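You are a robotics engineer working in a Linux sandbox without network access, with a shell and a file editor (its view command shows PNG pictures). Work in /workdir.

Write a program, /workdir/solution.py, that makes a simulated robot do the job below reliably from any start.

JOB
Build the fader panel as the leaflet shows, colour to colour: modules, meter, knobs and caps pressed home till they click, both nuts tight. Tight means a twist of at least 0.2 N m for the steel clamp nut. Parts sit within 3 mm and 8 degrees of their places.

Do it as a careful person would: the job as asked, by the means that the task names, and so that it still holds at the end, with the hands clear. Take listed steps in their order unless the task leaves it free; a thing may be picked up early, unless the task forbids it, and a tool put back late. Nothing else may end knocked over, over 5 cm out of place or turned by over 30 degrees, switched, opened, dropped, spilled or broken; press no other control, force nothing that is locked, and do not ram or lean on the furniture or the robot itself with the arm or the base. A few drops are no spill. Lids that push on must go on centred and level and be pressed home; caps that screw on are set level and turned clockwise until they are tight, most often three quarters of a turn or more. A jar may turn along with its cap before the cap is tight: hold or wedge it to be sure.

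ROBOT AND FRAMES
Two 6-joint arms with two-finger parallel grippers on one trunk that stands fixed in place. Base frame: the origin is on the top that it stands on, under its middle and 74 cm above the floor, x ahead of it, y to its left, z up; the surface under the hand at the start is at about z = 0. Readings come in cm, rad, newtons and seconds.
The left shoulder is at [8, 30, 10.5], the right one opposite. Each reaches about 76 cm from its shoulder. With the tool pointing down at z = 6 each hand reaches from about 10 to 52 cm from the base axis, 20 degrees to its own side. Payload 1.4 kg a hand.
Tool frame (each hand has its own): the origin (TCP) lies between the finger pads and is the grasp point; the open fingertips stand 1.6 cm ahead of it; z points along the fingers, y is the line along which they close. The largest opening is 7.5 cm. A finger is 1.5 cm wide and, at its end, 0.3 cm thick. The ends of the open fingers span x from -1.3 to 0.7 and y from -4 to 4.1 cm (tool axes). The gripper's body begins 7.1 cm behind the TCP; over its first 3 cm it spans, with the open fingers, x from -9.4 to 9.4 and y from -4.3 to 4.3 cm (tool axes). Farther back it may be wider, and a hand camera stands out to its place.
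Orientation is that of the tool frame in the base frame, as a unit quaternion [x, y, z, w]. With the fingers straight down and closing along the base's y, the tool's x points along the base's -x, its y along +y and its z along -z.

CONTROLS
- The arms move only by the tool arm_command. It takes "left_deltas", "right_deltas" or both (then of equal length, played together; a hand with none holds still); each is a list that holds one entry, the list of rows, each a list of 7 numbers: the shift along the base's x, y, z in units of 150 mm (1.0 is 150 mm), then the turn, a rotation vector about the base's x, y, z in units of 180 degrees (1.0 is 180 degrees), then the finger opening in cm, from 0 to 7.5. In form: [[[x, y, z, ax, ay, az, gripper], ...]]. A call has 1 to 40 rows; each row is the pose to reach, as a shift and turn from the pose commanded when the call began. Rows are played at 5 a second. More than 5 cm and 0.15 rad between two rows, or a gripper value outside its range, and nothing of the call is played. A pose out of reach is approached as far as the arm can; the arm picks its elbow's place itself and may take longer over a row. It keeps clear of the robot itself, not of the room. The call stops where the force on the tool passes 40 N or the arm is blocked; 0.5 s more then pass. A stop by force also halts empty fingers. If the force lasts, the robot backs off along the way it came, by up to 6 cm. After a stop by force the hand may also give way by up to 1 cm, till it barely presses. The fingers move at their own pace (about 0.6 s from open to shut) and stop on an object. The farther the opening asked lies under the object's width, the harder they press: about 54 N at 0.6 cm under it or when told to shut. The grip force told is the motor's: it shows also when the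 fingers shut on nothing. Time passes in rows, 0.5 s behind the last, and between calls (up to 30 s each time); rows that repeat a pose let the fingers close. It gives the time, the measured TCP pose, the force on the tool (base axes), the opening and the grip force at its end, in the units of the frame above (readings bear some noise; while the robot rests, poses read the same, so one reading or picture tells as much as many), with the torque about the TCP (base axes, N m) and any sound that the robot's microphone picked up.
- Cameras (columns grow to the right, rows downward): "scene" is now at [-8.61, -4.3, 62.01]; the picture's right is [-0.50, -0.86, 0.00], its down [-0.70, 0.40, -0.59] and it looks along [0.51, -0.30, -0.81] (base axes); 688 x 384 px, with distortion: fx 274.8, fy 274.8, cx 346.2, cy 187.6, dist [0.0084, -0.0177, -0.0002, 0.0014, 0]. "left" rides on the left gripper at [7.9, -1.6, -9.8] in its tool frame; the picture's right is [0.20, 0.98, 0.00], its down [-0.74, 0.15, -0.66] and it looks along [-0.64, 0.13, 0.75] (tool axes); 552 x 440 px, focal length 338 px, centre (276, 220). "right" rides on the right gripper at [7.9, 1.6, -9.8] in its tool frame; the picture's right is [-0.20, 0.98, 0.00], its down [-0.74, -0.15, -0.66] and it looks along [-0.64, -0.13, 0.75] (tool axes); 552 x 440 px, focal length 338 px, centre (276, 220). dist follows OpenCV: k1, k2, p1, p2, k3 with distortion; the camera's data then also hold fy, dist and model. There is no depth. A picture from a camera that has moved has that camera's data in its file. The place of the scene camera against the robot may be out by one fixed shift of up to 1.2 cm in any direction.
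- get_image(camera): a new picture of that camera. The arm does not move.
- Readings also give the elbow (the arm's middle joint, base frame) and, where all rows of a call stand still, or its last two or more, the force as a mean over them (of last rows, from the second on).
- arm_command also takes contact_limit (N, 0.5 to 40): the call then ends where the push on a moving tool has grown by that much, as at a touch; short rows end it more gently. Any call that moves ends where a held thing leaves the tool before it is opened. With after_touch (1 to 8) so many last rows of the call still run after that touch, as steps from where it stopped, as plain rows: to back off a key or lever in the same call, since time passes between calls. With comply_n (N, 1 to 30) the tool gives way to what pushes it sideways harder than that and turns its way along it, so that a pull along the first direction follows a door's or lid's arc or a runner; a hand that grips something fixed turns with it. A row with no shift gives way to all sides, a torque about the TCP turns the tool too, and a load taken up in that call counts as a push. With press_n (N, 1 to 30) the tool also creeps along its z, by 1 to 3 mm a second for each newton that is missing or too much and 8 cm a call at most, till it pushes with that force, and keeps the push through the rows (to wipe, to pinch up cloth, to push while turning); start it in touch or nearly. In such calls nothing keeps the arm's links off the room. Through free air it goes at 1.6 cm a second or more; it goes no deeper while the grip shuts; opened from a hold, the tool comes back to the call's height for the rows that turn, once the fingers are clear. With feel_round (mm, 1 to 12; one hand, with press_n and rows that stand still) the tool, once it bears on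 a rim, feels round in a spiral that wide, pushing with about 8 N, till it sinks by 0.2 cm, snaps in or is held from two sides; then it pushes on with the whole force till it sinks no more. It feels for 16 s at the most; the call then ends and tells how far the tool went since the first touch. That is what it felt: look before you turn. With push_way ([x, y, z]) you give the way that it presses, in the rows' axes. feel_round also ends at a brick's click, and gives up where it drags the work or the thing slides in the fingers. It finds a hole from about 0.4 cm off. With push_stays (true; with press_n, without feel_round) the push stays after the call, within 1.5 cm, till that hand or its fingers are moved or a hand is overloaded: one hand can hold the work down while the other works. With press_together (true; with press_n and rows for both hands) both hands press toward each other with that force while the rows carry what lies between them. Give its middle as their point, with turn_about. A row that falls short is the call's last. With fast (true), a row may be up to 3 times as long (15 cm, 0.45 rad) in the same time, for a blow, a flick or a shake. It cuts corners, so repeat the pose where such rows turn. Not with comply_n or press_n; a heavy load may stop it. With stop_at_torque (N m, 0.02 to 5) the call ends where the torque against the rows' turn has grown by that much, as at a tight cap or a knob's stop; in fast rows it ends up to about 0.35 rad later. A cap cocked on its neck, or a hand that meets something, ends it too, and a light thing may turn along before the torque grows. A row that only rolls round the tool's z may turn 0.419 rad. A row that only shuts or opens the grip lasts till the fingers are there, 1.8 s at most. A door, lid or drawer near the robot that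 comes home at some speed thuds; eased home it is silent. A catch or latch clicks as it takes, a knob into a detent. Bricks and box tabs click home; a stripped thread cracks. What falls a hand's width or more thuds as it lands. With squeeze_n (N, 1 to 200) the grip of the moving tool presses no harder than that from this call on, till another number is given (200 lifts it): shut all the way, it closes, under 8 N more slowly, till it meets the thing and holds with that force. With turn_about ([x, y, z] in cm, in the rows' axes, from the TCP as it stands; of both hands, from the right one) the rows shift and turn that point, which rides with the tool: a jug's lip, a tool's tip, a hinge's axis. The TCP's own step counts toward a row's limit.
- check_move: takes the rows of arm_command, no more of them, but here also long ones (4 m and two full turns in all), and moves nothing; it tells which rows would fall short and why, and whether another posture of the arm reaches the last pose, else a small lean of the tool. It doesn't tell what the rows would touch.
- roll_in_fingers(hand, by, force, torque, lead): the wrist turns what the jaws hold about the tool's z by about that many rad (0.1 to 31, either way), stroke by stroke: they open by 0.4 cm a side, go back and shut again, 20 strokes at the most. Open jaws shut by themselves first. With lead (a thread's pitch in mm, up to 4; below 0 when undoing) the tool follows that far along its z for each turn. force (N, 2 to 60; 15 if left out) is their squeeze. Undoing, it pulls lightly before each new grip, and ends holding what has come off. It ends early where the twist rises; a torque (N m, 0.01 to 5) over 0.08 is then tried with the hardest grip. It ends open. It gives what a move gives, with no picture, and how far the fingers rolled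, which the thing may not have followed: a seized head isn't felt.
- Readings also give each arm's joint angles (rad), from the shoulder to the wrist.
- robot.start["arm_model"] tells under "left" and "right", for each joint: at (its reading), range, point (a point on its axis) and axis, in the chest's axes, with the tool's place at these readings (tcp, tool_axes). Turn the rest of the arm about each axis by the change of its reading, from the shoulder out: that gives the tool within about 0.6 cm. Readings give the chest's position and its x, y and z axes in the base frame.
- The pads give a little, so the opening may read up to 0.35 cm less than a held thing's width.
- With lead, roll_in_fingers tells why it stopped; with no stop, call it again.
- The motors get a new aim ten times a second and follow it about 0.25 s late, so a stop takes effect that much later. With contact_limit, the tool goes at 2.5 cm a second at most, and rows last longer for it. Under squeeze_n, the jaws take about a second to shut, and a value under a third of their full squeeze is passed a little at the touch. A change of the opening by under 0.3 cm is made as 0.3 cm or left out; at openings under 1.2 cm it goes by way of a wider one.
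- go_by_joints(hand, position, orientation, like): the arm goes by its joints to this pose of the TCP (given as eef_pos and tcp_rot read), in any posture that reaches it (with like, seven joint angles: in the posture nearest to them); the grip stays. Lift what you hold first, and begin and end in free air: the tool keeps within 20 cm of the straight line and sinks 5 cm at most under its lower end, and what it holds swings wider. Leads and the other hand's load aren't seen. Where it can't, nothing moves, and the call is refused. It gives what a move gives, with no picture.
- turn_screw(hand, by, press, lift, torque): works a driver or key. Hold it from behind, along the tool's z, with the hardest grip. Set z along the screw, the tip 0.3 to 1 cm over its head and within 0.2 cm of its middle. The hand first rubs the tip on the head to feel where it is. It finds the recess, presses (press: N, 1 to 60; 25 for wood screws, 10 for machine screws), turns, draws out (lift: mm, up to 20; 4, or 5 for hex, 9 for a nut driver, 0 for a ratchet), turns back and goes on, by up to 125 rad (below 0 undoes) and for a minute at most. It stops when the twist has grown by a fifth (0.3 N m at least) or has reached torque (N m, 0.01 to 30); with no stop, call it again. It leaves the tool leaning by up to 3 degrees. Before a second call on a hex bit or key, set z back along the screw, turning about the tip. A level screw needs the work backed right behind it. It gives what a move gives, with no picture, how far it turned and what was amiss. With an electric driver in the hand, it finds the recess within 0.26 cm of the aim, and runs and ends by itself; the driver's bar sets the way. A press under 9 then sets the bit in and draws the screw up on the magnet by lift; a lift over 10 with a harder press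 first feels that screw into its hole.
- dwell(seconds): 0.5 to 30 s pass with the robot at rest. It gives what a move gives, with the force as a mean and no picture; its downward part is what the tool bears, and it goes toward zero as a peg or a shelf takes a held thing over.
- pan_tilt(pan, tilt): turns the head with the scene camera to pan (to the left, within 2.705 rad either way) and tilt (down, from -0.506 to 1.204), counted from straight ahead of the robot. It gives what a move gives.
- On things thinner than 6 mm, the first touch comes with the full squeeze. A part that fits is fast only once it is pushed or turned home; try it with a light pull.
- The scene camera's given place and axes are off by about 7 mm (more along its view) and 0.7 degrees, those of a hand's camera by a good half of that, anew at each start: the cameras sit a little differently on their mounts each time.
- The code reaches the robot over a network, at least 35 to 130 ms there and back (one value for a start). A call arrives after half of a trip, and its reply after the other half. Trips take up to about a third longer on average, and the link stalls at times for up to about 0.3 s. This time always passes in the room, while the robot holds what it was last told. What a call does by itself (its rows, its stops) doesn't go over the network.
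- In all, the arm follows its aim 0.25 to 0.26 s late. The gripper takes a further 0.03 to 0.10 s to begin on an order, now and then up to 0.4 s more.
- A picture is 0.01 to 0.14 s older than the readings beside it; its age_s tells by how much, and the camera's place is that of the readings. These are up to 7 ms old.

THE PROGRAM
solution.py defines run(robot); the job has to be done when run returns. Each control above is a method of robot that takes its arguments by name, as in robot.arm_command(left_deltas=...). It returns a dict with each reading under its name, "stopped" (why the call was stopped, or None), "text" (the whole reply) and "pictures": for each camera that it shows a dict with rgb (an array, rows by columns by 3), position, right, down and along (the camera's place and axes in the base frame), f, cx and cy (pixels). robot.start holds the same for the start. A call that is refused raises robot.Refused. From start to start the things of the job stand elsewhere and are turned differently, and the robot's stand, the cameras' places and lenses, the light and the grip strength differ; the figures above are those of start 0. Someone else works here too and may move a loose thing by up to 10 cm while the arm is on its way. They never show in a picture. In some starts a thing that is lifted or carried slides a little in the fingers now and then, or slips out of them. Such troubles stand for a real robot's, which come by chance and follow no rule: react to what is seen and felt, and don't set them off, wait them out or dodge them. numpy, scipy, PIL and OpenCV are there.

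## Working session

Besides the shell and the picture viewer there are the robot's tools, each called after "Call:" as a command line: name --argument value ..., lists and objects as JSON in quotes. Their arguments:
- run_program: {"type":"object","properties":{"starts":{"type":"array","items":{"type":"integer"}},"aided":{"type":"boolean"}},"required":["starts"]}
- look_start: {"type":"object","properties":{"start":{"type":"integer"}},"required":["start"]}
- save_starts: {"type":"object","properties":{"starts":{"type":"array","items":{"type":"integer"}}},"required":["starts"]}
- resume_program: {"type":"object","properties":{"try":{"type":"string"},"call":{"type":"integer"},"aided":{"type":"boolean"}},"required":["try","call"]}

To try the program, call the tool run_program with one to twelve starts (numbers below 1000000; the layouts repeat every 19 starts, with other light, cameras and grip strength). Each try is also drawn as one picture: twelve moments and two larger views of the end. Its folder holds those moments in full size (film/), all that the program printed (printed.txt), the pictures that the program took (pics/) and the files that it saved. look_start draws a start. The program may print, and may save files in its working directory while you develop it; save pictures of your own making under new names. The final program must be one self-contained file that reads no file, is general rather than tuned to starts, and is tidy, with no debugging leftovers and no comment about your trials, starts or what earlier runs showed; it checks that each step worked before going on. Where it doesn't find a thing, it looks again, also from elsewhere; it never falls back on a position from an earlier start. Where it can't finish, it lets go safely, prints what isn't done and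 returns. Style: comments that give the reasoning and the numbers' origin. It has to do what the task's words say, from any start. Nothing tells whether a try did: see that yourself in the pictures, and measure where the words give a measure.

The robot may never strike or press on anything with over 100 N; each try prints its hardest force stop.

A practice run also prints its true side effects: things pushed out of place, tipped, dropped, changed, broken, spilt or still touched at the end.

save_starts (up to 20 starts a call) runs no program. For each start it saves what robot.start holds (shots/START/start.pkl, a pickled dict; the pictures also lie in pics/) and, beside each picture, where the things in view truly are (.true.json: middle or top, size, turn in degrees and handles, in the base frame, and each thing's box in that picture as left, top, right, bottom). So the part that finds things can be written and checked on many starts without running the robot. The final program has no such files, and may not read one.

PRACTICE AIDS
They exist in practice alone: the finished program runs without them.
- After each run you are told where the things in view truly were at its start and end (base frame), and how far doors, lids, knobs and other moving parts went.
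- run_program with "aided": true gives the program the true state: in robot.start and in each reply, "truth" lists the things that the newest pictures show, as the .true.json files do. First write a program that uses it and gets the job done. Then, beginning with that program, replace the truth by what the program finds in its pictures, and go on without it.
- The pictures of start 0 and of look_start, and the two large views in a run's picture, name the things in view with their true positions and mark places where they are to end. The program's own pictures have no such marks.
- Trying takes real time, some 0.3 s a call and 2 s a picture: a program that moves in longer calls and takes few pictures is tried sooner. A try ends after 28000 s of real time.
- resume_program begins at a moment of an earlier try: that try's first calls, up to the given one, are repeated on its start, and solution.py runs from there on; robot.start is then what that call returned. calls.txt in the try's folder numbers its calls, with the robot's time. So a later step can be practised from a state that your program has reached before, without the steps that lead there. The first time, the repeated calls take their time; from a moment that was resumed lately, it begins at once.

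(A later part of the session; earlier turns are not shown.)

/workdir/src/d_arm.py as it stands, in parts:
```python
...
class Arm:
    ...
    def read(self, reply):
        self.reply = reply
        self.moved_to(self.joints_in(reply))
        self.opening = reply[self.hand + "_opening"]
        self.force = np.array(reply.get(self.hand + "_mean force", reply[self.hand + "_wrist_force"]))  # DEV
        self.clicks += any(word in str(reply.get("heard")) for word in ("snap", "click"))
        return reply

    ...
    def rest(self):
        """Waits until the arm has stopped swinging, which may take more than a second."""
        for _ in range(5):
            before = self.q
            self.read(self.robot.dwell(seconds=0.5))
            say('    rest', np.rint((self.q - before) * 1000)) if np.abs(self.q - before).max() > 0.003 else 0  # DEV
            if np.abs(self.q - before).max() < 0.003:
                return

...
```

```bash
cd /workdir; grep -v "  turn\|look\|rest" runs/033_start2/dev.txt | cut -c1-140 | tail -75; grep -c rest runs/033_start2/dev.txt; grep " rest" runs/033_start2/dev.txt | cut -c1-60 | tail -30
```

```text
285 322s  confirm nut 0.77 78 [-0.02  0.01  0.03] [ 0.   -0.04 -0.04]
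285 322s  ring left 24 12
285 322s ===== screw cpu 2
289 329s    wide
289 329s   nut 0.72 0.69 0.64 [ 0.07 -0.07  0.71]
298 344s   nut 0.63 0.62 0.62 [-0.22  0.11  0.68]
307 359s   nut 0.63 0.6 0.58 [-0.18  0.07  0.74]
315 374s   nut 0.6 0.46 0.53 [-0.18 -0.04  0.75]
322 384s   nut 0.55 0.41 0.48 [-0.13  0.01  0.84]
329 395s   nut 0.57 0.36 0.37 [-0.16  0.07  0.85]
336 405s   nut 0.63 0.31 0.31 [-0.09  0.12  0.85]
343 415s   nut 0.66 0.27 0.27 [-0.1   0.05  0.97]
348 422s ===== None nut cpu 4
348 422s  inspect [ 49.99 -47.91   1.65]
354 438s  plan nut [ 50.01 -48.17   1.63] 0 0.32 True ('right', True, 0.4, 0, 4.12)
358 445s  plan nut [ 49.97 -48.06   1.65] 0 0.32 True ('right', True, 0.4, 0, 4.12)
363 450s  at pick [0.03 0.04 0.05] [-3.1  1.8 -1.3]
364 452s  gripped 2.44 2.52
372 462s   aim 2.1 1.69 [-0.14  0.02] [-0.49  3.13 -0.08]
376 465s   aim 1.7 0.65 [-0.01  0.12] [ 0.35  0.12 -0.89]
378 466s   aim 0.7 0.67 [0.02 0.04] [ 0.23  0.02 -0.98]
380 468s  ## dip nut [ 0.01  0.01 -0.76] -0.76 [ 0.09  1.39 -1.05] [-0.9 -0.4 -0.4] 0.0
383 469s  ## slid nut [ 0.02  0.05 -0.04] -0.04 [0.98 0.12 0.04] [ 0.8 -0.9  5.3]
389 475s  confirm nut 0.67 77 [ 0.   -0.01  0.05] [ 0.31 -0.25 -0.13]
389 475s  ring right 32 0
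389 475s ===== screw cpu 6
396 486s   nut 0.77 0.61 0.61 [0.14 0.12 0.54]
403 501s   nut 0.76 0.59 0.55 [0.15 0.05 0.73]
410 517s   nut 0.8 0.51 0.5 [0.06 0.01 0.91]
418 530s   nut 0.75 0.44 0.44 [ 0.11 -0.05  0.99]
426 542s   nut 0.83 0.37 0.37 [0.04 0.12 0.99]
434 554s   nut 0.79 0.31 0.31 [0.07 0.02 0.99]
441 566s   nut 0.78 0.23 0.24 [0.07 0.09 1.21]
457 586s   nut 0.84 0.19 0.19 [0.11 0.02 1.11]
472 604s   nut 0.8 0.12 0.13 [0.09 0.07 1.15]
487 623s   nut 0.77 0.08 0.07 [0.04 0.01 1.21]
511 656s   nut 0.72 0.28 0.22 [ 0.19 -0.11  1.22]
525 672s   nut 0.64 0.23 0.18 [-0.01  0.26  0.96]
538 687s   nut 0.63 0.14 0.14 [0.06 0.02 0.97]
551 702s   nut 0.61 0.11 0.1 [ 0.07 -0.07  0.92]
564 718s   nut 0.6 0.08 0.06 [ 0.07 -0.04  0.94]
580 736s   nut 0.59 0.02 0.02 [-0.    0.1   1.06]
612 777s   nut 0.82 0.02 0.0 [ 0.07 -0.05  1.12]
622 787s ===== red knob cpu 10
622 787s  plan red knob [ 16.08 -53.93   0.79] 90 0.21 False ('right', False, 6.4, 36, 3.2)
627 802s  plan red knob [ 15.89 -54.07   0.88] 90 0.2 False ('right', False, 6.2, 36, 3.2)
631 810s  plan red knob [ 15.97 -54.13   0.79] 90 0.18 True ('right', False, 6.3, 36, 3.2)
635 819s  plan red knob [ 15.9  -54.06   0.88] 90 0.21 True ('right', False, 6.2, 36, 3.2)
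639 825s  at pick [-0.01  0.09 -0.02] [ 0.1 -1.1 -0.2]
640 826s  gripped 1.48 1.6
648 840s  lay down at [ 13.96 -56.79   0.98] 19 2.7
655 848s  plan red knob [ 13.63 -56.28   0.95] 0 0.09 True ('right', True, 0.1, 0, 3.2)
659 856s  plan red knob [ 13.77 -56.43   0.88] 0 0.06 True ('right', True, 0.0, 0, 3.2)
662 860s  at pick [ 0.02 -0.01 -0.04] [-0.37 -0.32  1.44]
663 861s  gripped 1.44 1.6
671 873s   aim 2.8 1.76 [-0.16 -0.03] [-0.96  3.11  0.06]
676 877s   aim 0.3 0.68 [-0.01 -0.02] [-0.18 -0.26 -0.24]
678 878s  ## dip knob [ 0.   -0.   -0.11] -0.11 [-0.7  -0.9  -0.37] [ 0.1 -1.1  2.5] 0.0
679 879s    ! arm_command None ['heard: snap']
680 879s  ## firm knob [ 0.05 -0.05 -0.9 ] -0.9 [-1.81 -0.78 -0.28] [-3.1  0.5  7.8]
682 880s  ## home knob right [ 0.04 -0.06 -0.06] -0.06 [-1.47 -0.53 -0.25] cam [-0.03  0.01  0.08] 0.0
688 886s  confirm red knob 0.97 54 [-0.03  0.    0.09] [ 0.06 -0.34 -0.  ]
688 886s ===== yellow knob cpu 17
688 886s STOPPED dev stop Traceback (most recent call last):
  File "/workdir/dev/drive.py", line 71, in run
    try: job.work()
         ~~~~~~~~^^
  File "/workdir/src/j_job.py", line 318, in work
    self.robot.snapshot(self, f'{colour} {kind.name}')  # DEV
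    ~~~~~~~~~~~~~~~~~~~^^^^^^^^^^^^^^^^^^^^^^^^^^^^^^^
  File "/workdir/dev/drive.py", line 40, in snapshot
    if name==open('/workdir/dev/stop.txt').read().strip(): raise Trouble('dev stop')
                                                           ^^^^^^^^^^^^^^^^^^^^^^^^^

691 893s UNDONE ['yellow knob', 'blue knob', 'green knob', 'red fader cap', 'yellow fader cap', 'blue fader cap', 'green fader cap', 'red ke
52
432 553s     rest [ -1.   0.   5.  -9.   2. -78.]
439 565s     rest [  0.   0.   0.  -9.   0. -77.]
455 585s     rest [  0.   0.   5. -11.   0. -75.]
470 603s     rest [  0.  -1.   5. -11.   0. -82.]
485 622s     rest [  0.  -2.   5.  -9.   1. -79.]
503 642s     rest [0. 0. 0. 7. 0. 2.]
506 647s     rest [  0.   0.   0.   0.   0. -12.]
523 671s     rest [ 0.  0.  0.  2.  1. 38.]
536 686s     rest [ 0.  0.  0. 14.  6. 77.]
549 702s     rest [ 0.  2.  0. 14.  7. 72.]
562 717s     rest [ 0.  7. -7. 23.  9. 80.]
578 735s     rest [ 0.  0.  0. 16.  7. 78.]
601 755s     rest [ 1.  3. -2. 10.  0.  0.]
604 762s     rest [-6.  0.  2. -4. -3.  0.]
607 772s     rest [ 0.  0.  2. -7.  0. -2.]
610 776s     rest [ 0.  0.  2. -7.  0.  0.]
621 786s     rest [0. 0. 0. 5. 0. 0.]
625 800s     rest [ 0.  0.  0. -7.  0.  0.]
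629 809s     rest [ 0.  0.  0. -6.  0.  0.]
633 818s     rest [ 0.  0.  0. -7.  0.  0.]
637 823s     rest [  0.   0.   0. -12.   0.   0.]
642 828s     rest [0. 0. 0. 8. 0. 2.]
646 839s     rest [ 0.  0.  0. -7.  0.  0.]
653 847s     rest [ 0.  0. -2.  7.  0.  0.]
657 854s     rest [ 0.  0.  4. -6.  0.  0.]
661 859s     rest [  0.   0.   0. -10.   0.   0.]
665 863s     rest [ 0. -1.  0.  7.  0.  2.]
669 872s     rest [ 0.  0.  0. -6.  0.  2.]
686 885s     rest [0. 0. 0. 7. 0. 0.]
690 892s     rest [ 0.  0.  0. -2.  2. -4.]
```

```bash
cd /workdir; ls -l --time-style=full-iso runs/033_start2/snap* runs/033_start2/film.png | awk '{print $7,$9}'; for r in 029_start0 029_start8 029_start5; do ls -l --time-style=full-iso -tr runs/$r/snap* runs/$r/film.png | awk '{print $7,$9}' | sed -n '1p;$p'; done; python3 - <<'E'
def sub(f,a,b,n=1):
    s=open(f).read(); assert s.count(a)==n,(f,a,s.count(a)); open(f,'w').write(s.replace(a,b))
f='/workdir/src/d_arm.py'
sub(f,"if np.abs(self.q - before).max() > 0.003 else 0","if np.abs(self.q - before).max() > 0.015 else 0")
sub(f,"            if np.abs(self.q - before).max() < 0.003:\n                return","            if np.abs(self.q - before).max() < 0.008:\n                return")
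E
echo none > dev/stop.txt
```

```text
00:00:00.000000000 runs/033_start2/film.png
12:01:59.591839903 runs/033_start2/snap_251.pkl
12:02:57.067842004 runs/033_start2/snap_285.pkl
12:05:58.903848650 runs/033_start2/snap_348.pkl
12:07:01.583850941 runs/033_start2/snap_389.pkl
12:18:32.015876176 runs/033_start2/snap_622.pkl
12:20:32.155880567 runs/033_start2/snap_688.pkl
00:00:00.000000000 runs/029_start0/film.png
10:26:54.627631392 runs/029_start0/snap_1161.pkl
00:00:00.000000000 runs/029_start8/film.png
10:28:22.523634604 runs/029_start8/snap_1487.pkl
00:00:00.000000000 runs/029_start5/film.png
10:15:44.199606888 runs/029_start5/snap_797.pkl
```

```bash
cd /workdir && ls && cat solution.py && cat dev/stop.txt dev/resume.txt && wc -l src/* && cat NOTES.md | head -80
```

```text
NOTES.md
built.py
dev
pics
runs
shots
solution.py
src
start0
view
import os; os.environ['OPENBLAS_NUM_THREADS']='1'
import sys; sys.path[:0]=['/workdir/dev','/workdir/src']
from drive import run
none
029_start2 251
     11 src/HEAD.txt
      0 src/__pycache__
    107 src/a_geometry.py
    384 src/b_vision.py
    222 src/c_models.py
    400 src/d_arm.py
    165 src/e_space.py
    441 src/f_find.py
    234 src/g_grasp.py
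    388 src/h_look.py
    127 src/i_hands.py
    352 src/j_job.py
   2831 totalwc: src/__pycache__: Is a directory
```

```bash
cd /workdir; cat dev/drive.py; cat dev/build.py; cat dev/sum.py
```

```text
left arm: J1,J6 sign -1 (heading=-q1); right arm +1: use chain.sign
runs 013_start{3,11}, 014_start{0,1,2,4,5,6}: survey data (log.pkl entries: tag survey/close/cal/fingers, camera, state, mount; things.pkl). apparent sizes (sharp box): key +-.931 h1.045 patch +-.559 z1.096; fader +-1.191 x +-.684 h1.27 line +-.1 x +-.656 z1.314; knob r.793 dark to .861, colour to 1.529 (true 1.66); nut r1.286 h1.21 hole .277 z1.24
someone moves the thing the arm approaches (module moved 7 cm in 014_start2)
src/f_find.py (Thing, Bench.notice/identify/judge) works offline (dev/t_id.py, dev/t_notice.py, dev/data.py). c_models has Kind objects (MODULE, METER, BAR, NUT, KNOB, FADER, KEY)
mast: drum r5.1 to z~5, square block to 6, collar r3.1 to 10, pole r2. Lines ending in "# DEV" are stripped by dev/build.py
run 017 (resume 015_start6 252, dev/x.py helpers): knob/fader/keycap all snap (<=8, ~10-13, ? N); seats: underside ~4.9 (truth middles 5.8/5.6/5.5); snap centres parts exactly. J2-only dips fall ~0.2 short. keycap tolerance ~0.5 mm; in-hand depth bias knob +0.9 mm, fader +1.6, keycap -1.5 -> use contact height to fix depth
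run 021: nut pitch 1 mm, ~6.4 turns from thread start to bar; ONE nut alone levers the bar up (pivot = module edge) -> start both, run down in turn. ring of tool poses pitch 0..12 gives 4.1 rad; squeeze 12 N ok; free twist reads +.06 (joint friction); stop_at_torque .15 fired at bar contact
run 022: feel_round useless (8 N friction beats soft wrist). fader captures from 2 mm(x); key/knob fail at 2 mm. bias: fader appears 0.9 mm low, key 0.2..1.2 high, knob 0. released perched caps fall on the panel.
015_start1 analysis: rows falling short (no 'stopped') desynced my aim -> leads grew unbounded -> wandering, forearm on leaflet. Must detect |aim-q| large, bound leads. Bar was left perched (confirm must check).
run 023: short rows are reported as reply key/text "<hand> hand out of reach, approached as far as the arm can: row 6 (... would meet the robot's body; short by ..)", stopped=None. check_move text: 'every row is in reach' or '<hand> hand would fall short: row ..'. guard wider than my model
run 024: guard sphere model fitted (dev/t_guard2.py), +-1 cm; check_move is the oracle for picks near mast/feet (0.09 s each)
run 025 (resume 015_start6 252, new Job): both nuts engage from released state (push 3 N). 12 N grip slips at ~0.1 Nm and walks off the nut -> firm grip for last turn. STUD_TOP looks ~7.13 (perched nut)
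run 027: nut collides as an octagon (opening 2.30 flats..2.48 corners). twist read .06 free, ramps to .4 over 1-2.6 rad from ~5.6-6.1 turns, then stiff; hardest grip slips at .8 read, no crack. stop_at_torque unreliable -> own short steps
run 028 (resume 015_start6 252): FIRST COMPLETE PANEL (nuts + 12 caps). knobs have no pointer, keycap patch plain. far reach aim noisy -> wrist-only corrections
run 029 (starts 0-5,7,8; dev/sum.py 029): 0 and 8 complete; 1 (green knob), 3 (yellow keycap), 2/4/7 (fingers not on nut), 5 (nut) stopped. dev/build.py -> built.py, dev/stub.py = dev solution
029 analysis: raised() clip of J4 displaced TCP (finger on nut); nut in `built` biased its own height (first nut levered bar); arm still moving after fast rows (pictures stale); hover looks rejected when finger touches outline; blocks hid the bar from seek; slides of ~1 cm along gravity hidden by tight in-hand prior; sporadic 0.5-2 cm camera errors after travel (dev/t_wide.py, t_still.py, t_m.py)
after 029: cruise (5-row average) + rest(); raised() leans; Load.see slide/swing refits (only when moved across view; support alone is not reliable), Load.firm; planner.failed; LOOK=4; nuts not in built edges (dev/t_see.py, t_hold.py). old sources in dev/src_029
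import sys; sys.path[:0]=['/workdir/dev','/workdir/src']
from j_job import *
import base, pickle, traceback, json, copyreg, os
np.set_printoptions(precision=2,suppress=True,linewidth=200,legacy='1.25')
def extra(r): return [l for l in r['text'].split('\n') if not l.startswith(('left_','right_','left joints','right joints','chest','head ','time','stops so far','stopped in'))]
KINDS={k.name:k for k in (MODULE,METER,BAR,NUT,KNOB,FADER,KEY)}
class P(pickle.Pickler):
    def persistent_id(s,o):
        if isinstance(o,Kind): return ('kind',o.name)
        if isinstance(o,Rec): return ('robot',)
        if isinstance(o,Picture): return ('pic',o.camera)
        if isinstance(o,(Shape,Fit)): return ('none',)
class U(pickle.Unpickler):
    def find_class(s,m,n): return super().find_class('j_job' if m=='i_job' else m,n)
    def persistent_load(s,p): return KINDS[p[1]] if p[0]=='kind' else s.robot if p[0]=='robot' else None
def load_snap(path,R=None):
    u=U(open(path,'rb')); u.robot=R; job=u.load(); B=job.bench; B.frame=CONSOLE.moved(B.console)
    for t in B.things: t.shape=t.kind.shapes[t.colour]; t.views=[]
    for t in B.things:
        if t.seated and t.kind is not NUT: t.pose[2,3]=t.kind.seat
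    B.rebuild()
    if not hasattr(job.planner,'failed'): job.planner.failed=[]
    for s in getattr(job,'nuts',[]): s.turns=getattr(s,'turns',0)
    for a in job.arms:
        if a.load: a.load.thing.shape=a.load.thing.kind.shapes[a.load.thing.colour]
    if not hasattr(job,'done'):
        job.farther={}; job.nuts=[]; job.tight=False; job.done=set()
        for a in job.arms: a.clicks=0; del a.model.sightings[12:]
        for st in STEPS:
            for p in st:
                if any(t.seated and t.kind is p[0] and t.colour==p[1] for t in B.things): job.done.add(p)
    return job
class Rec:
    def __init__(s,robot,n=0): s.r=robot; s.start=robot.start; s.Refused=robot.Refused; s.n=n; s.truth={}; s.t=0; base.REC=s
    def snapshot(s,job,name):
        keep=[a.reply for a in job.arms]
        for a in job.arms: a.reply={k:v for k,v in a.reply.items() if k!='pictures'}
        with open(f'snap_{s.n}.pkl','wb') as f: P(f).dump(job)
        say('=====',name,'cpu',round(time.process_time()))
        if name==open('/workdir/dev/stop.txt').read().strip(): raise Trouble('dev stop')
    def __getattr__(s,name):
        f=getattr(s.r,name)
        def g(**kw):
            s.n+=1; r=f(**kw); s.t=r.get('time_s',s.t)
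            for t in r.get('truth') or []: s.truth[t['name']]=t
            if name not in('get_image','check_move') and (extra(r) or r['stopped']): say('   !',name,r['stopped'],extra(r))
            return r
        return g
_look=Scout.look
def look(self,arm,*a,**k):
    p=_look(self,arm,*a,**k)
    with open('looks.pkl','ab') as f: pickle.dump(dict(n=self.robot.n,hand=arm.hand,camera=p.camera,mount=arm.model.mount,opening=arm.opening,anchored=p.anchored,console=self.bench.console,q=arm.q,force=arm.force,
        load=arm.load and (arm.load.thing.kind.name,arm.load.thing.colour,arm.load.hold,arm.load.usual),things=[(t.kind.name,t.colour,t.pose,t.seated,t.doubt) for t in self.bench.things]),f)
    return p
Scout.look=look
_cmd=Arm.command
def command(self,aims,free=True,**o):
    rec=dict(n=self.robot.n,hand=self.hand,aim0=self.aim.copy(),q0=self.q.copy(),side0=self.side.copy(),aims=np.array(aims),free=free,known=self.aim_known,leads=self.leads.copy(),t0=self.robot.t,o=o)
    r=_cmd(self,aims,free,**o); rec.update(q1=self.q.copy(),t1=self.robot.t,force=self.force,tau=self.chain.weight_torque(self.q),stopped=r['stopped'])
    with open('moves.pkl','ab') as f: pickle.dump(rec,f)
    return r
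Arm.command=command
def run(robot):
    R=Rec(robot)
    if robot.start['time_s']<1: job=Job(R)
    else:
        run,n,*rest=open('/workdir/dev/resume.txt').read().split(); R.n=int(n); job=load_snap(f'/workdir/runs/{run}/snap_{n}.pkl',R)
        if rest:
            import importlib; Job.work=importlib.import_module(rest[0]).experiment
    try:
        try: job.work()
        except Trouble as t: say('STOPPED',t,traceback.format_exc()); print('STOPPED',t)
        job.withdraw()
        say('UNDONE',job.undone(),'cpu',round(time.process_time())); print('UNDONE',job.undone())
    except Exception: say(traceback.format_exc()); print(traceback.format_exc()[-600:])
"""Concatenates src/*.py into one file: build.py [out]"""
import glob,re,sys,ast
head=open('/workdir/src/HEAD.txt').read()
parts=[]
for f in sorted(glob.glob('/workdir/src/?_*.py')):
    lines=[l for l in open(f).read().split('\n') if not l.rstrip().endswith('# DEV') and not re.match(r'from ._\w+ import \*',l)]
    parts.append('\n'.join(lines).strip('\n'))
text=head+'\n'+'\n\n\n'.join(parts)+'\n'
text=text.replace('            self.survey()\n        for step','        self.survey()\n        for step')
ast.parse(text)
assert 'say(' not in text and 'DEV' not in text and 'snapshot' not in text
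open(sys.argv[1] if len(sys.argv)>1 else '/workdir/built.py','w').write(text); print(len(text.split('\n')),'lines')
"""sum.py RUNPREFIX : one-paragraph summary of each try"""
import sys,glob,re
for d in sorted(glob.glob(f'/workdir/runs/{sys.argv[1]}*'),key=lambda d:int(d.split('start')[1])):
    try: L=open(d+'/dev.txt').read().split('\n')
    except OSError: continue
    n=lambda w: sum(w in l for l in L)
    print(d.split('/')[-1],'|',L[-2][:90],'| dips',n('## dip'),'confirm',n(' confirm'),'lay',n('lay down'),'aims',n('  aim'),'thud',n('thud'),'stops',n('stopped in row'),'short',n('out of reach'),'sweeps',n(' sweep'))
    if len(sys.argv)<3:
        part=''
        for l in L:
            if '=====' in l: part=l.split('=====')[1].split('cpu')[0]
            if 'TROUBLE' in l or 'STOPPED' in l or 'Error' in l: print('     ',l[:130],'<',part)
```

```bash
cd /workdir && cat src/HEAD.txt src/a_geometry.py src/c_models.py
```

```text
"""Builds the fader panel: four modules, the meter, the clamp bar with its two nuts, knobs and caps.

The arms' readings are off by up to a centimetre and the parts fit to half a millimetre, so
the work goes by the hand cameras. Edge models of the console and the parts are fitted to
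their pictures. Sightings of the console calibrate each arm; over the console, one picture
shows both the held part and its place, which takes the arm's errors out of the aim.

Each part is looked at from close by, taken, aimed, dipped to see whether it enters, pressed
until it clicks, and looked at once more after the fingers have left. A part that lies on its
side or beyond the right arm's reach is first laid down better.
"""
import contextlib
import functools
import itertools
import re
import time  # DEV

import cv2
import numpy as np
from scipy.spatial import ConvexHull
from scipy.spatial.transform import Rotation

# ---------------------------------------------------------------------------
# Poses are 4 x 4 matrices; lengths are in cm, angles in rad.
# ---------------------------------------------------------------------------

DEG = np.pi / 180
EX, EY, EZ = np.eye(3)


def unit(v):
    v = np.asarray(v, float)
    return v / np.maximum(np.linalg.norm(v, axis=-1, keepdims=True), 1e-12)


def rotation(vector):
    return cv2.Rodrigues(np.asarray(vector, float).reshape(3, 1))[0]


def rotation_vector(R):
    return Rotation.from_matrix(R).as_rotvec()


def pose(position=(0, 0, 0), R=np.eye(3)):
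    """One pose, or an array of them."""
    T = np.zeros(np.broadcast_shapes(np.shape(position)[:-1], R.shape[:-2]) + (4, 4))
    T[..., :3, :3], T[..., :3, 3], T[..., 3, 3] = R, position, 1
    return T


def flat_pose(x, y, z, yaw=0.0):
    return pose((x, y, z), rotation(yaw * EZ))


def turn(vector):
    return pose(R=rotation(vector))


def inverse(T):
    return pose(-T[:3, :3].T @ T[:3, 3], T[:3, :3].T)


def apply(T, points):
    return np.asarray(points, float) @ T[:3, :3].T + T[:3, 3]


def shifted(T, by):
    """T moved by a vector of the outer frame."""
    return pose(by) @ T


def small_pose(six):
    """The pose of a shift and a rotation vector."""
    return pose(six[:3], rotation(six[3:]))


def six_of(T):
    return np.r_[T[:3, 3], rotation_vector(T[:3, :3])]


def gap(A, B):
    """Shift and turn, in the outer frame's axes, that bring pose A to pose B."""
    return np.r_[B[:3, 3] - A[:3, 3], rotation_vector(B[:3, :3] @ A[:3, :3].T)]


def nudged(T, six):
    """The converse of gap()."""
    return pose(T[:3, 3] + six[:3], rotation(six[3:]) @ T[:3, :3])


def yaw_of(T):
    return np.arctan2(T[1, 0] - T[0, 1], T[0, 0] + T[1, 1])


def wrap(angle):
    return (angle + np.pi) % (2 * np.pi) - np.pi


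def angle_between(a, b):
    return np.arccos(np.clip(unit(a) @ unit(b), -1, 1))


def adjoint(T):
    """Carries small motions (shift, turn) from the axes of T into the outer frame."""
    A = np.zeros((6, 6))
    A[:3, :3] = A[3:, 3:] = T[:3, :3]
    A[:3, 3:] = np.cross(T[:3, 3], T[:3, :3].T).T
    return A


def spread(frame, shift, twist):
    """Covariance of a pose that is uncertain along and about the axes of frame."""
    S = adjoint(frame) * np.r_[np.broadcast_to(shift, 3), np.broadcast_to(twist, 3)]
    return S @ S.T


def carried(T, covariance):
    return adjoint(T) @ covariance @ adjoint(T).T
from b_vision import *

# ---------------------------------------------------------------------------
# The things of the job. Sizes are triangulated from hand camera pictures.
# Each frame has its origin in the middle of the thing's underside, z up.
# ---------------------------------------------------------------------------

COLOURS = ("red", "yellow", "blue", "green")  # the bays, from left (+y) to right
MAT = 1.0  # top of the parts board over the table
DECK = 4.37  # top of the console over the table
BAY_FLOOR = 1.95
MODULE_SEAT = 2.055  # a module hangs by its face plate, just clear of the floor
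BAY_Y = {colour: (1.5 - i) * 4.2 for i, colour in enumerate(COLOURS)}
PLATE = 2.68  # top of a module's face plate
POST_X = {"knob": 5.3, "fader cap": -2.59, "keycap": -6.72}
STUD_X, STUD_Y, STUD_TOP = 8.3, 9.7, 7.12
METER_X, METER_Y = -2.0, -13.3


def console_shape():
    """Origin on the table under the middle of the four bays; the studs are towards +x."""
    s = Shape(0.5)
    s.box(-10.19, 10.19, -17.19, 11.19, MAT, DECK)
    s.solids = [box_solid((x0, -17.19, MAT), (x1, 11.19, DECK)) for x0, x1 in ((-10.19, -7.57), (7.57, 10.19))]
    walls = [11.19]
    for colour, y in BAY_Y.items():
        s.pocket(-7.57, 7.57, y - 1.87, y + 1.87, DECK)
        s.patch(-1.02, 5.02, y - 0.42, y + 0.42, BAY_FLOOR, "yellow", weight=0.5)
        s.patch(-9.97, -8.85, y - 1.71, y + 1.71, DECK, colour)
        walls += [y + 1.87, y - 1.87]
    walls.append(-17.19)
    s.solids += [box_solid((-10.19, a, MAT), (10.19, b, DECK)) for a, b in zip(walls[1::2], walls[::2])]
    s.pocket(METER_X - 3.37, METER_X + 3.37, METER_Y - 2.37, METER_Y + 2.37, DECK)
    for side in (1, -1):
        s.shaft(STUD_X, side * STUD_Y, DECK, STUD_TOP - 0.2, 0.295, weight=0.5)
    return s


def module_shape(colour):
    s = Shape(0.4)
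    s.box(-8.58, 8.58, -2.035, 2.035, PLATE - 0.31, PLATE, colour="light", edges="tb")
    s.box(-7.45, 7.45, -1.78, 1.78, 0, PLATE - 0.31, edges="sb", weight=0.5)
    s.box(0.65, 2.56, -1.27, 1.27, PLATE, 4.11, colour=colour)
    x = POST_X["fader cap"]
    s.patch(x - 2.57, x + 2.57, -0.16, 0.16, PLATE, "dark")
    s.step = 0.25
    s.box(x - 0.7, x + 0.7, -0.405, 0.405, PLATE, 2.73, colour="dark", edges="tb")
    s.box(x - 0.375, x + 0.375, -0.145, 0.145, 2.73, 3.57, edges="t", weight=0.3)
    x = POST_X["keycap"]
    s.box(x - 0.712, x + 0.712, -0.712, 0.712, PLATE, 2.73, colour="dark", edges="tb")
    s.box(x - 0.241, x + 0.241, -0.241, 0.241, 2.73, 3.425, colour=colour, edges="ts")
    x = POST_X["knob"]
    s.ring(x, 0, 2.87, 0.56, weight=0.5)
    s.shaft(x, 0, 2.87, 3.7, 0.295, weight=0.3)
    return s


def meter_shape(colour=None):
    s = Shape(0.4)
    s.box(-3.6, 3.6, -2.58, 2.58, 1.91, 3.49, round_by=0.19)
    s.box(-3.26, 3.26, -2.26, 2.26, 0, 1.91, edges="sb")
    s.patch(-0.9, 2.89, -2.207, 2.207, 3.49, "light")
    s.step = 0.2
    s.disc(-2.1, 0, 3.49, 0.36, "light")
    return s


def bar_shape(colour=None):
    s = Shape(0.5)
    s.box(-1.0, 1.0, -10.79, 10.79, 0, 0.88)
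    s.step = 0.2
    for side in (1, -1):
        s.disc(0, side * STUD_Y, 0.88, 0.34, "dark")
    return s


def gripper_solids(opening):
    """What the hand camera sees of fingers and gripper, in the tool's frame."""
    tip = [(0.78, -0.08, 1.45), (0.78, 0.3, 1.45), (-0.55, -0.08, 1.4), (-0.55, 0.3, 1.4)]
    knee = [(0.78, 0.76, -1.38), (0.78, 0.05, -1.38), (-2.9, 0.05, -1.38), (-1, 0.76, -1.38)]
    base = [(0.78, 2.45, -5), (0.78, 2.45, -7), (0.78, 0.25, -7), (-7, 0.25, -6), (-7, 0.25, -7), (-3, 2.45, -7)]
    solids = [box_solid((-5, -7, -9), (0.85, 7, -6.4))]
    for side in (1, -1):
        solids += [Solid((np.array(part) + (0, opening / 2, 0)) * (1, side, 1)) for part in (tip + knee, knee + base)]
    return solids


def finger_shape(hand, opening):
    """The edges of the fingers that the hand camera sees clearly; it sits off to one side."""
    s = Shape(0.25)
    near = 1 if hand == "right" else -1
    for side in (1, -1):
        out = side * EY

        def edge(a, b, face1, face2):
            a, b = ((np.array(p) + (0, opening / 2, 0)) * (1, side, 1) for p in (a, b))
            s.line(a, b, unit(face1), unit(face2))

        edge((0.73, 0.277, 1.4), (0.73, 0.735, -1.38), EX, out + 0.2 * EZ - 0.4 * EX)
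        edge((0.73, 0.735, -1.38), (0.73, 2.3, -5.09), EX, out + 0.5 * EZ - 0.4 * EX)
        if side != near or opening > 4:
            edge((-0.54, -0.056, 1.4), (-5.2, 0.23, -4), -out, EZ - EX)
            edge((0.73, -0.056, 1.4), (-0.54, -0.056, 1.4), -out, EZ)
        elif opening < 2.2:
            edge((0.73, -0.056, 1.4), (0.73, 0.28, -5.2), EX, -out)
    return s


def knob_shape(colour):
    s = Shape(0.2)
    s.shaft(0, 0, 0.88, 1.55, 0.793, colour)
    s.shaft(0, 0, 0.02, 0.88, 0.79)
    s.ring(0, 0, 1.55, 0.793, outline=colour)
    s.ring(0, 0, 0.02, 0.79, up=-EZ)
    s.disc(0, 0, 0, 0.31, None, up=-EZ, weight=0.2)
    point, along, out = s.round_points(0, 0, 0.88, 0.793)
    s.add(point, along, out, out, EZ, crease=colour, weight=3)
    return s


def fader_shape(colour):
    s = Shape(0.2)
    s.box(-1.191, 1.191, -0.684, 0.684, 0.01, 1.28, colour=colour)
    s.patch(-0.1, 0.1, -0.656, 0.656, 1.32, "light")
    return s


def key_shape(colour):
    s = Shape(0.2)
    s.box(-0.931, 0.931, -0.931, 0.931, 0.02, 1.065, colour=colour)
    s.patch(-0.559, 0.559, -0.559, 0.559, 1.115, "light")
    return s


def nut_shape(colour=None):
    """A knurled head on a collar. Its faces mirror the room, but the chamfer is lighter than both."""
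    s = Shape(0.22)
    s.shaft(0, 0, 0.36, 1.146, 1.27, weight=0.5)
    s.shaft(0, 0, 0, 0.36, 0.75, weight=0.3)
    s.solids.append(Solid(s.solids[0].corners * (0.95, 0.95, 1) + 0.154 * EZ))
    s.ring(0, 0, 1.3, 1.22, weight=2, crease="dark")
    point, along, out = s.round_points(0, 0, 1.146, 1.255)
    s.add(point, along, out, out, -EZ, crease="dark", weight=2)
    s.ring(0, 0, 0.36, 1.255, up=-EZ, weight=0.5)
    s.ring(0, 0, 0, 0.75, up=-EZ, weight=0.5)
    s.disc(0, 0, 1.3, 0.318, None)
    s.disc(0, 0, 0, 0.318, None, up=-EZ)
    return s


class Kind:
    """A sort of part.

    mark    its point that is easy to spot in a picture
    turns   in how many ways, round its z, it is the same; round ones get 24
    rests   its other ways of lying on a level, as turns from upright
    grips   (middle, closing direction, width) for the fingers
    bite    how far past that middle the fingertips may go
    seat    its height over the table when it is home
    brim    the height at which it meets its recess or post
    foot    half the length and width of what has to fit there
    play    how far off that may be set down
    """

    def __init__(self, name, shape_of, mark, turns, rests, grips, bite, seat, brim, foot, play):
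        self.name, self.mark, self.turns = name, np.array(mark, float), turns
        self.shapes = {colour: shape_of(colour) for colour in COLOURS + (None,)}
        self.corners = np.concatenate([s.corners for s in self.shapes[None].solids])
        self.middle = (self.corners.min(axis=0) + self.corners.max(axis=0)) / 2
        self.small = bool(np.ptp(self.corners, axis=0).max() < 3)
        self.limit = 0.55 if self.small else 0.4  # of the doubt with which it is still taken for found
        self.rests = [np.eye(3)] + [rotation(v) for v in rests]
        self.grips = [(np.array(p, float), axis, width) for p, axis, width in grips]
        self.bite, self.seat, self.brim, self.play = bite, seat, brim, play
        self.feet = np.array([(x, y, 0) for x in (foot[0], -foot[0]) for y in (foot[1], -foot[1])], float)
        # Points all over it, for tests of clearance.
        points = np.r_[self.corners, self.shapes[None].point]
        self.points = points[np.unique(np.rint(points / 0.9), axis=0, return_index=True)[1]]
        self.spins = np.array([turn(2 * np.pi * k / turns * EZ) for k in range(turns)])

    def plain(self, T):
        """Of the like poses of a round part, the one with y level."""
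        if self.turns < 24:
            return T
        z = T[:3, 2]
        y = unit(np.cross(EZ, z) if abs(z[2]) < 0.99 else np.cross(z, EX))
        R = np.c_[np.cross(y, z), y, z]
        return pose(apply(T, self.middle) - R @ self.middle, R)


def round_grips(z, width):
    return [((0, 0, z), rotation(k * np.pi / 12 * EZ) @ EY, width) for k in range(12)]


SIDE_X, SIDE_Y, OVER = np.pi / 2 * EX, np.pi / 2 * EY, np.pi * EY
PANEL = MODULE_SEAT + PLATE
MODULE = Kind("module", module_shape, (1.6, 0, 3.7), 1, [1.47 * EX, -1.47 * EX],
              [((1.6, 0, 3.45), EY, 2.55), ((1.6, 0, 3.45), EX, 1.92)],
              0.5, MODULE_SEAT, DECK, (7.45, 1.78), 0.1)
METER = Kind("meter", meter_shape, (1.0, 0, 3.49), 1, [], [((0, 0, 2.7), EY, 5.16)],
             0.5, 2.52, DECK, (3.26, 2.26), 0.1)
BAR = Kind("clamp bar", bar_shape, (0, STUD_Y, 0.88), 2, [],
           [((0, y, 0.44), EX, 2.0) for y in (0, 1.5, -1.5)], 0.25, PANEL, STUD_TOP, (0, STUD_Y), 0.07)
NUT = Kind("nut", nut_shape, (0, 0, 1.3), 24, [SIDE_Y, OVER],
           round_grips(0.8, 2.52) + [((0, 0, 0.65), EZ, 1.3)], 0.9, PANEL + 0.88, STUD_TOP, (0, 0), 0.07)
KNOB = Kind("knob", knob_shape, (0, 0, 1.22), 24, [SIDE_Y, OVER],
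            round_grips(0.83, 1.6) + [((0, 0, 0.83), EZ, 1.66)], 0.9, 4.98, 5.82, (0, 0), 0.06)
FADER = Kind("fader cap", fader_shape, (0, 0, 0.65), 2, [SIDE_X, SIDE_Y, OVER],
             [((0, 0, 0.65), axis, width) for axis, width in ((EY, 1.4), (EX, 2.4), (EZ, 1.3))],
             0.9, 4.92, 5.65, (0.6, 0.3), 0.08)
KEY = Kind("keycap", key_shape, (0, 0, 0.55), 4, [SIDE_Y, OVER],
           [((0, 0, 0.55), axis, width) for axis, width in ((EY, 1.9), (EX, 1.9), (EZ, 1.1))],
           0.9, 4.94, 5.5, (0.4, 0.4), 0.055)
CAPS = (KNOB, FADER, KEY)
CONSOLE = console_shape()

# (kind, colour, x, y in the console's frame), step by step as the leaflet shows them.
STEPS = [[(MODULE, colour, 0, y) for colour, y in BAY_Y.items()],
         [(METER, None, METER_X, METER_Y)],
         [(BAR, None, STUD_X, 0)],
         [(NUT, None, STUD_X, y) for y in (STUD_Y, -STUD_Y)],
         *([(kind, colour, POST_X[kind.name], y) for colour, y in BAY_Y.items()] for kind in CAPS)]
```

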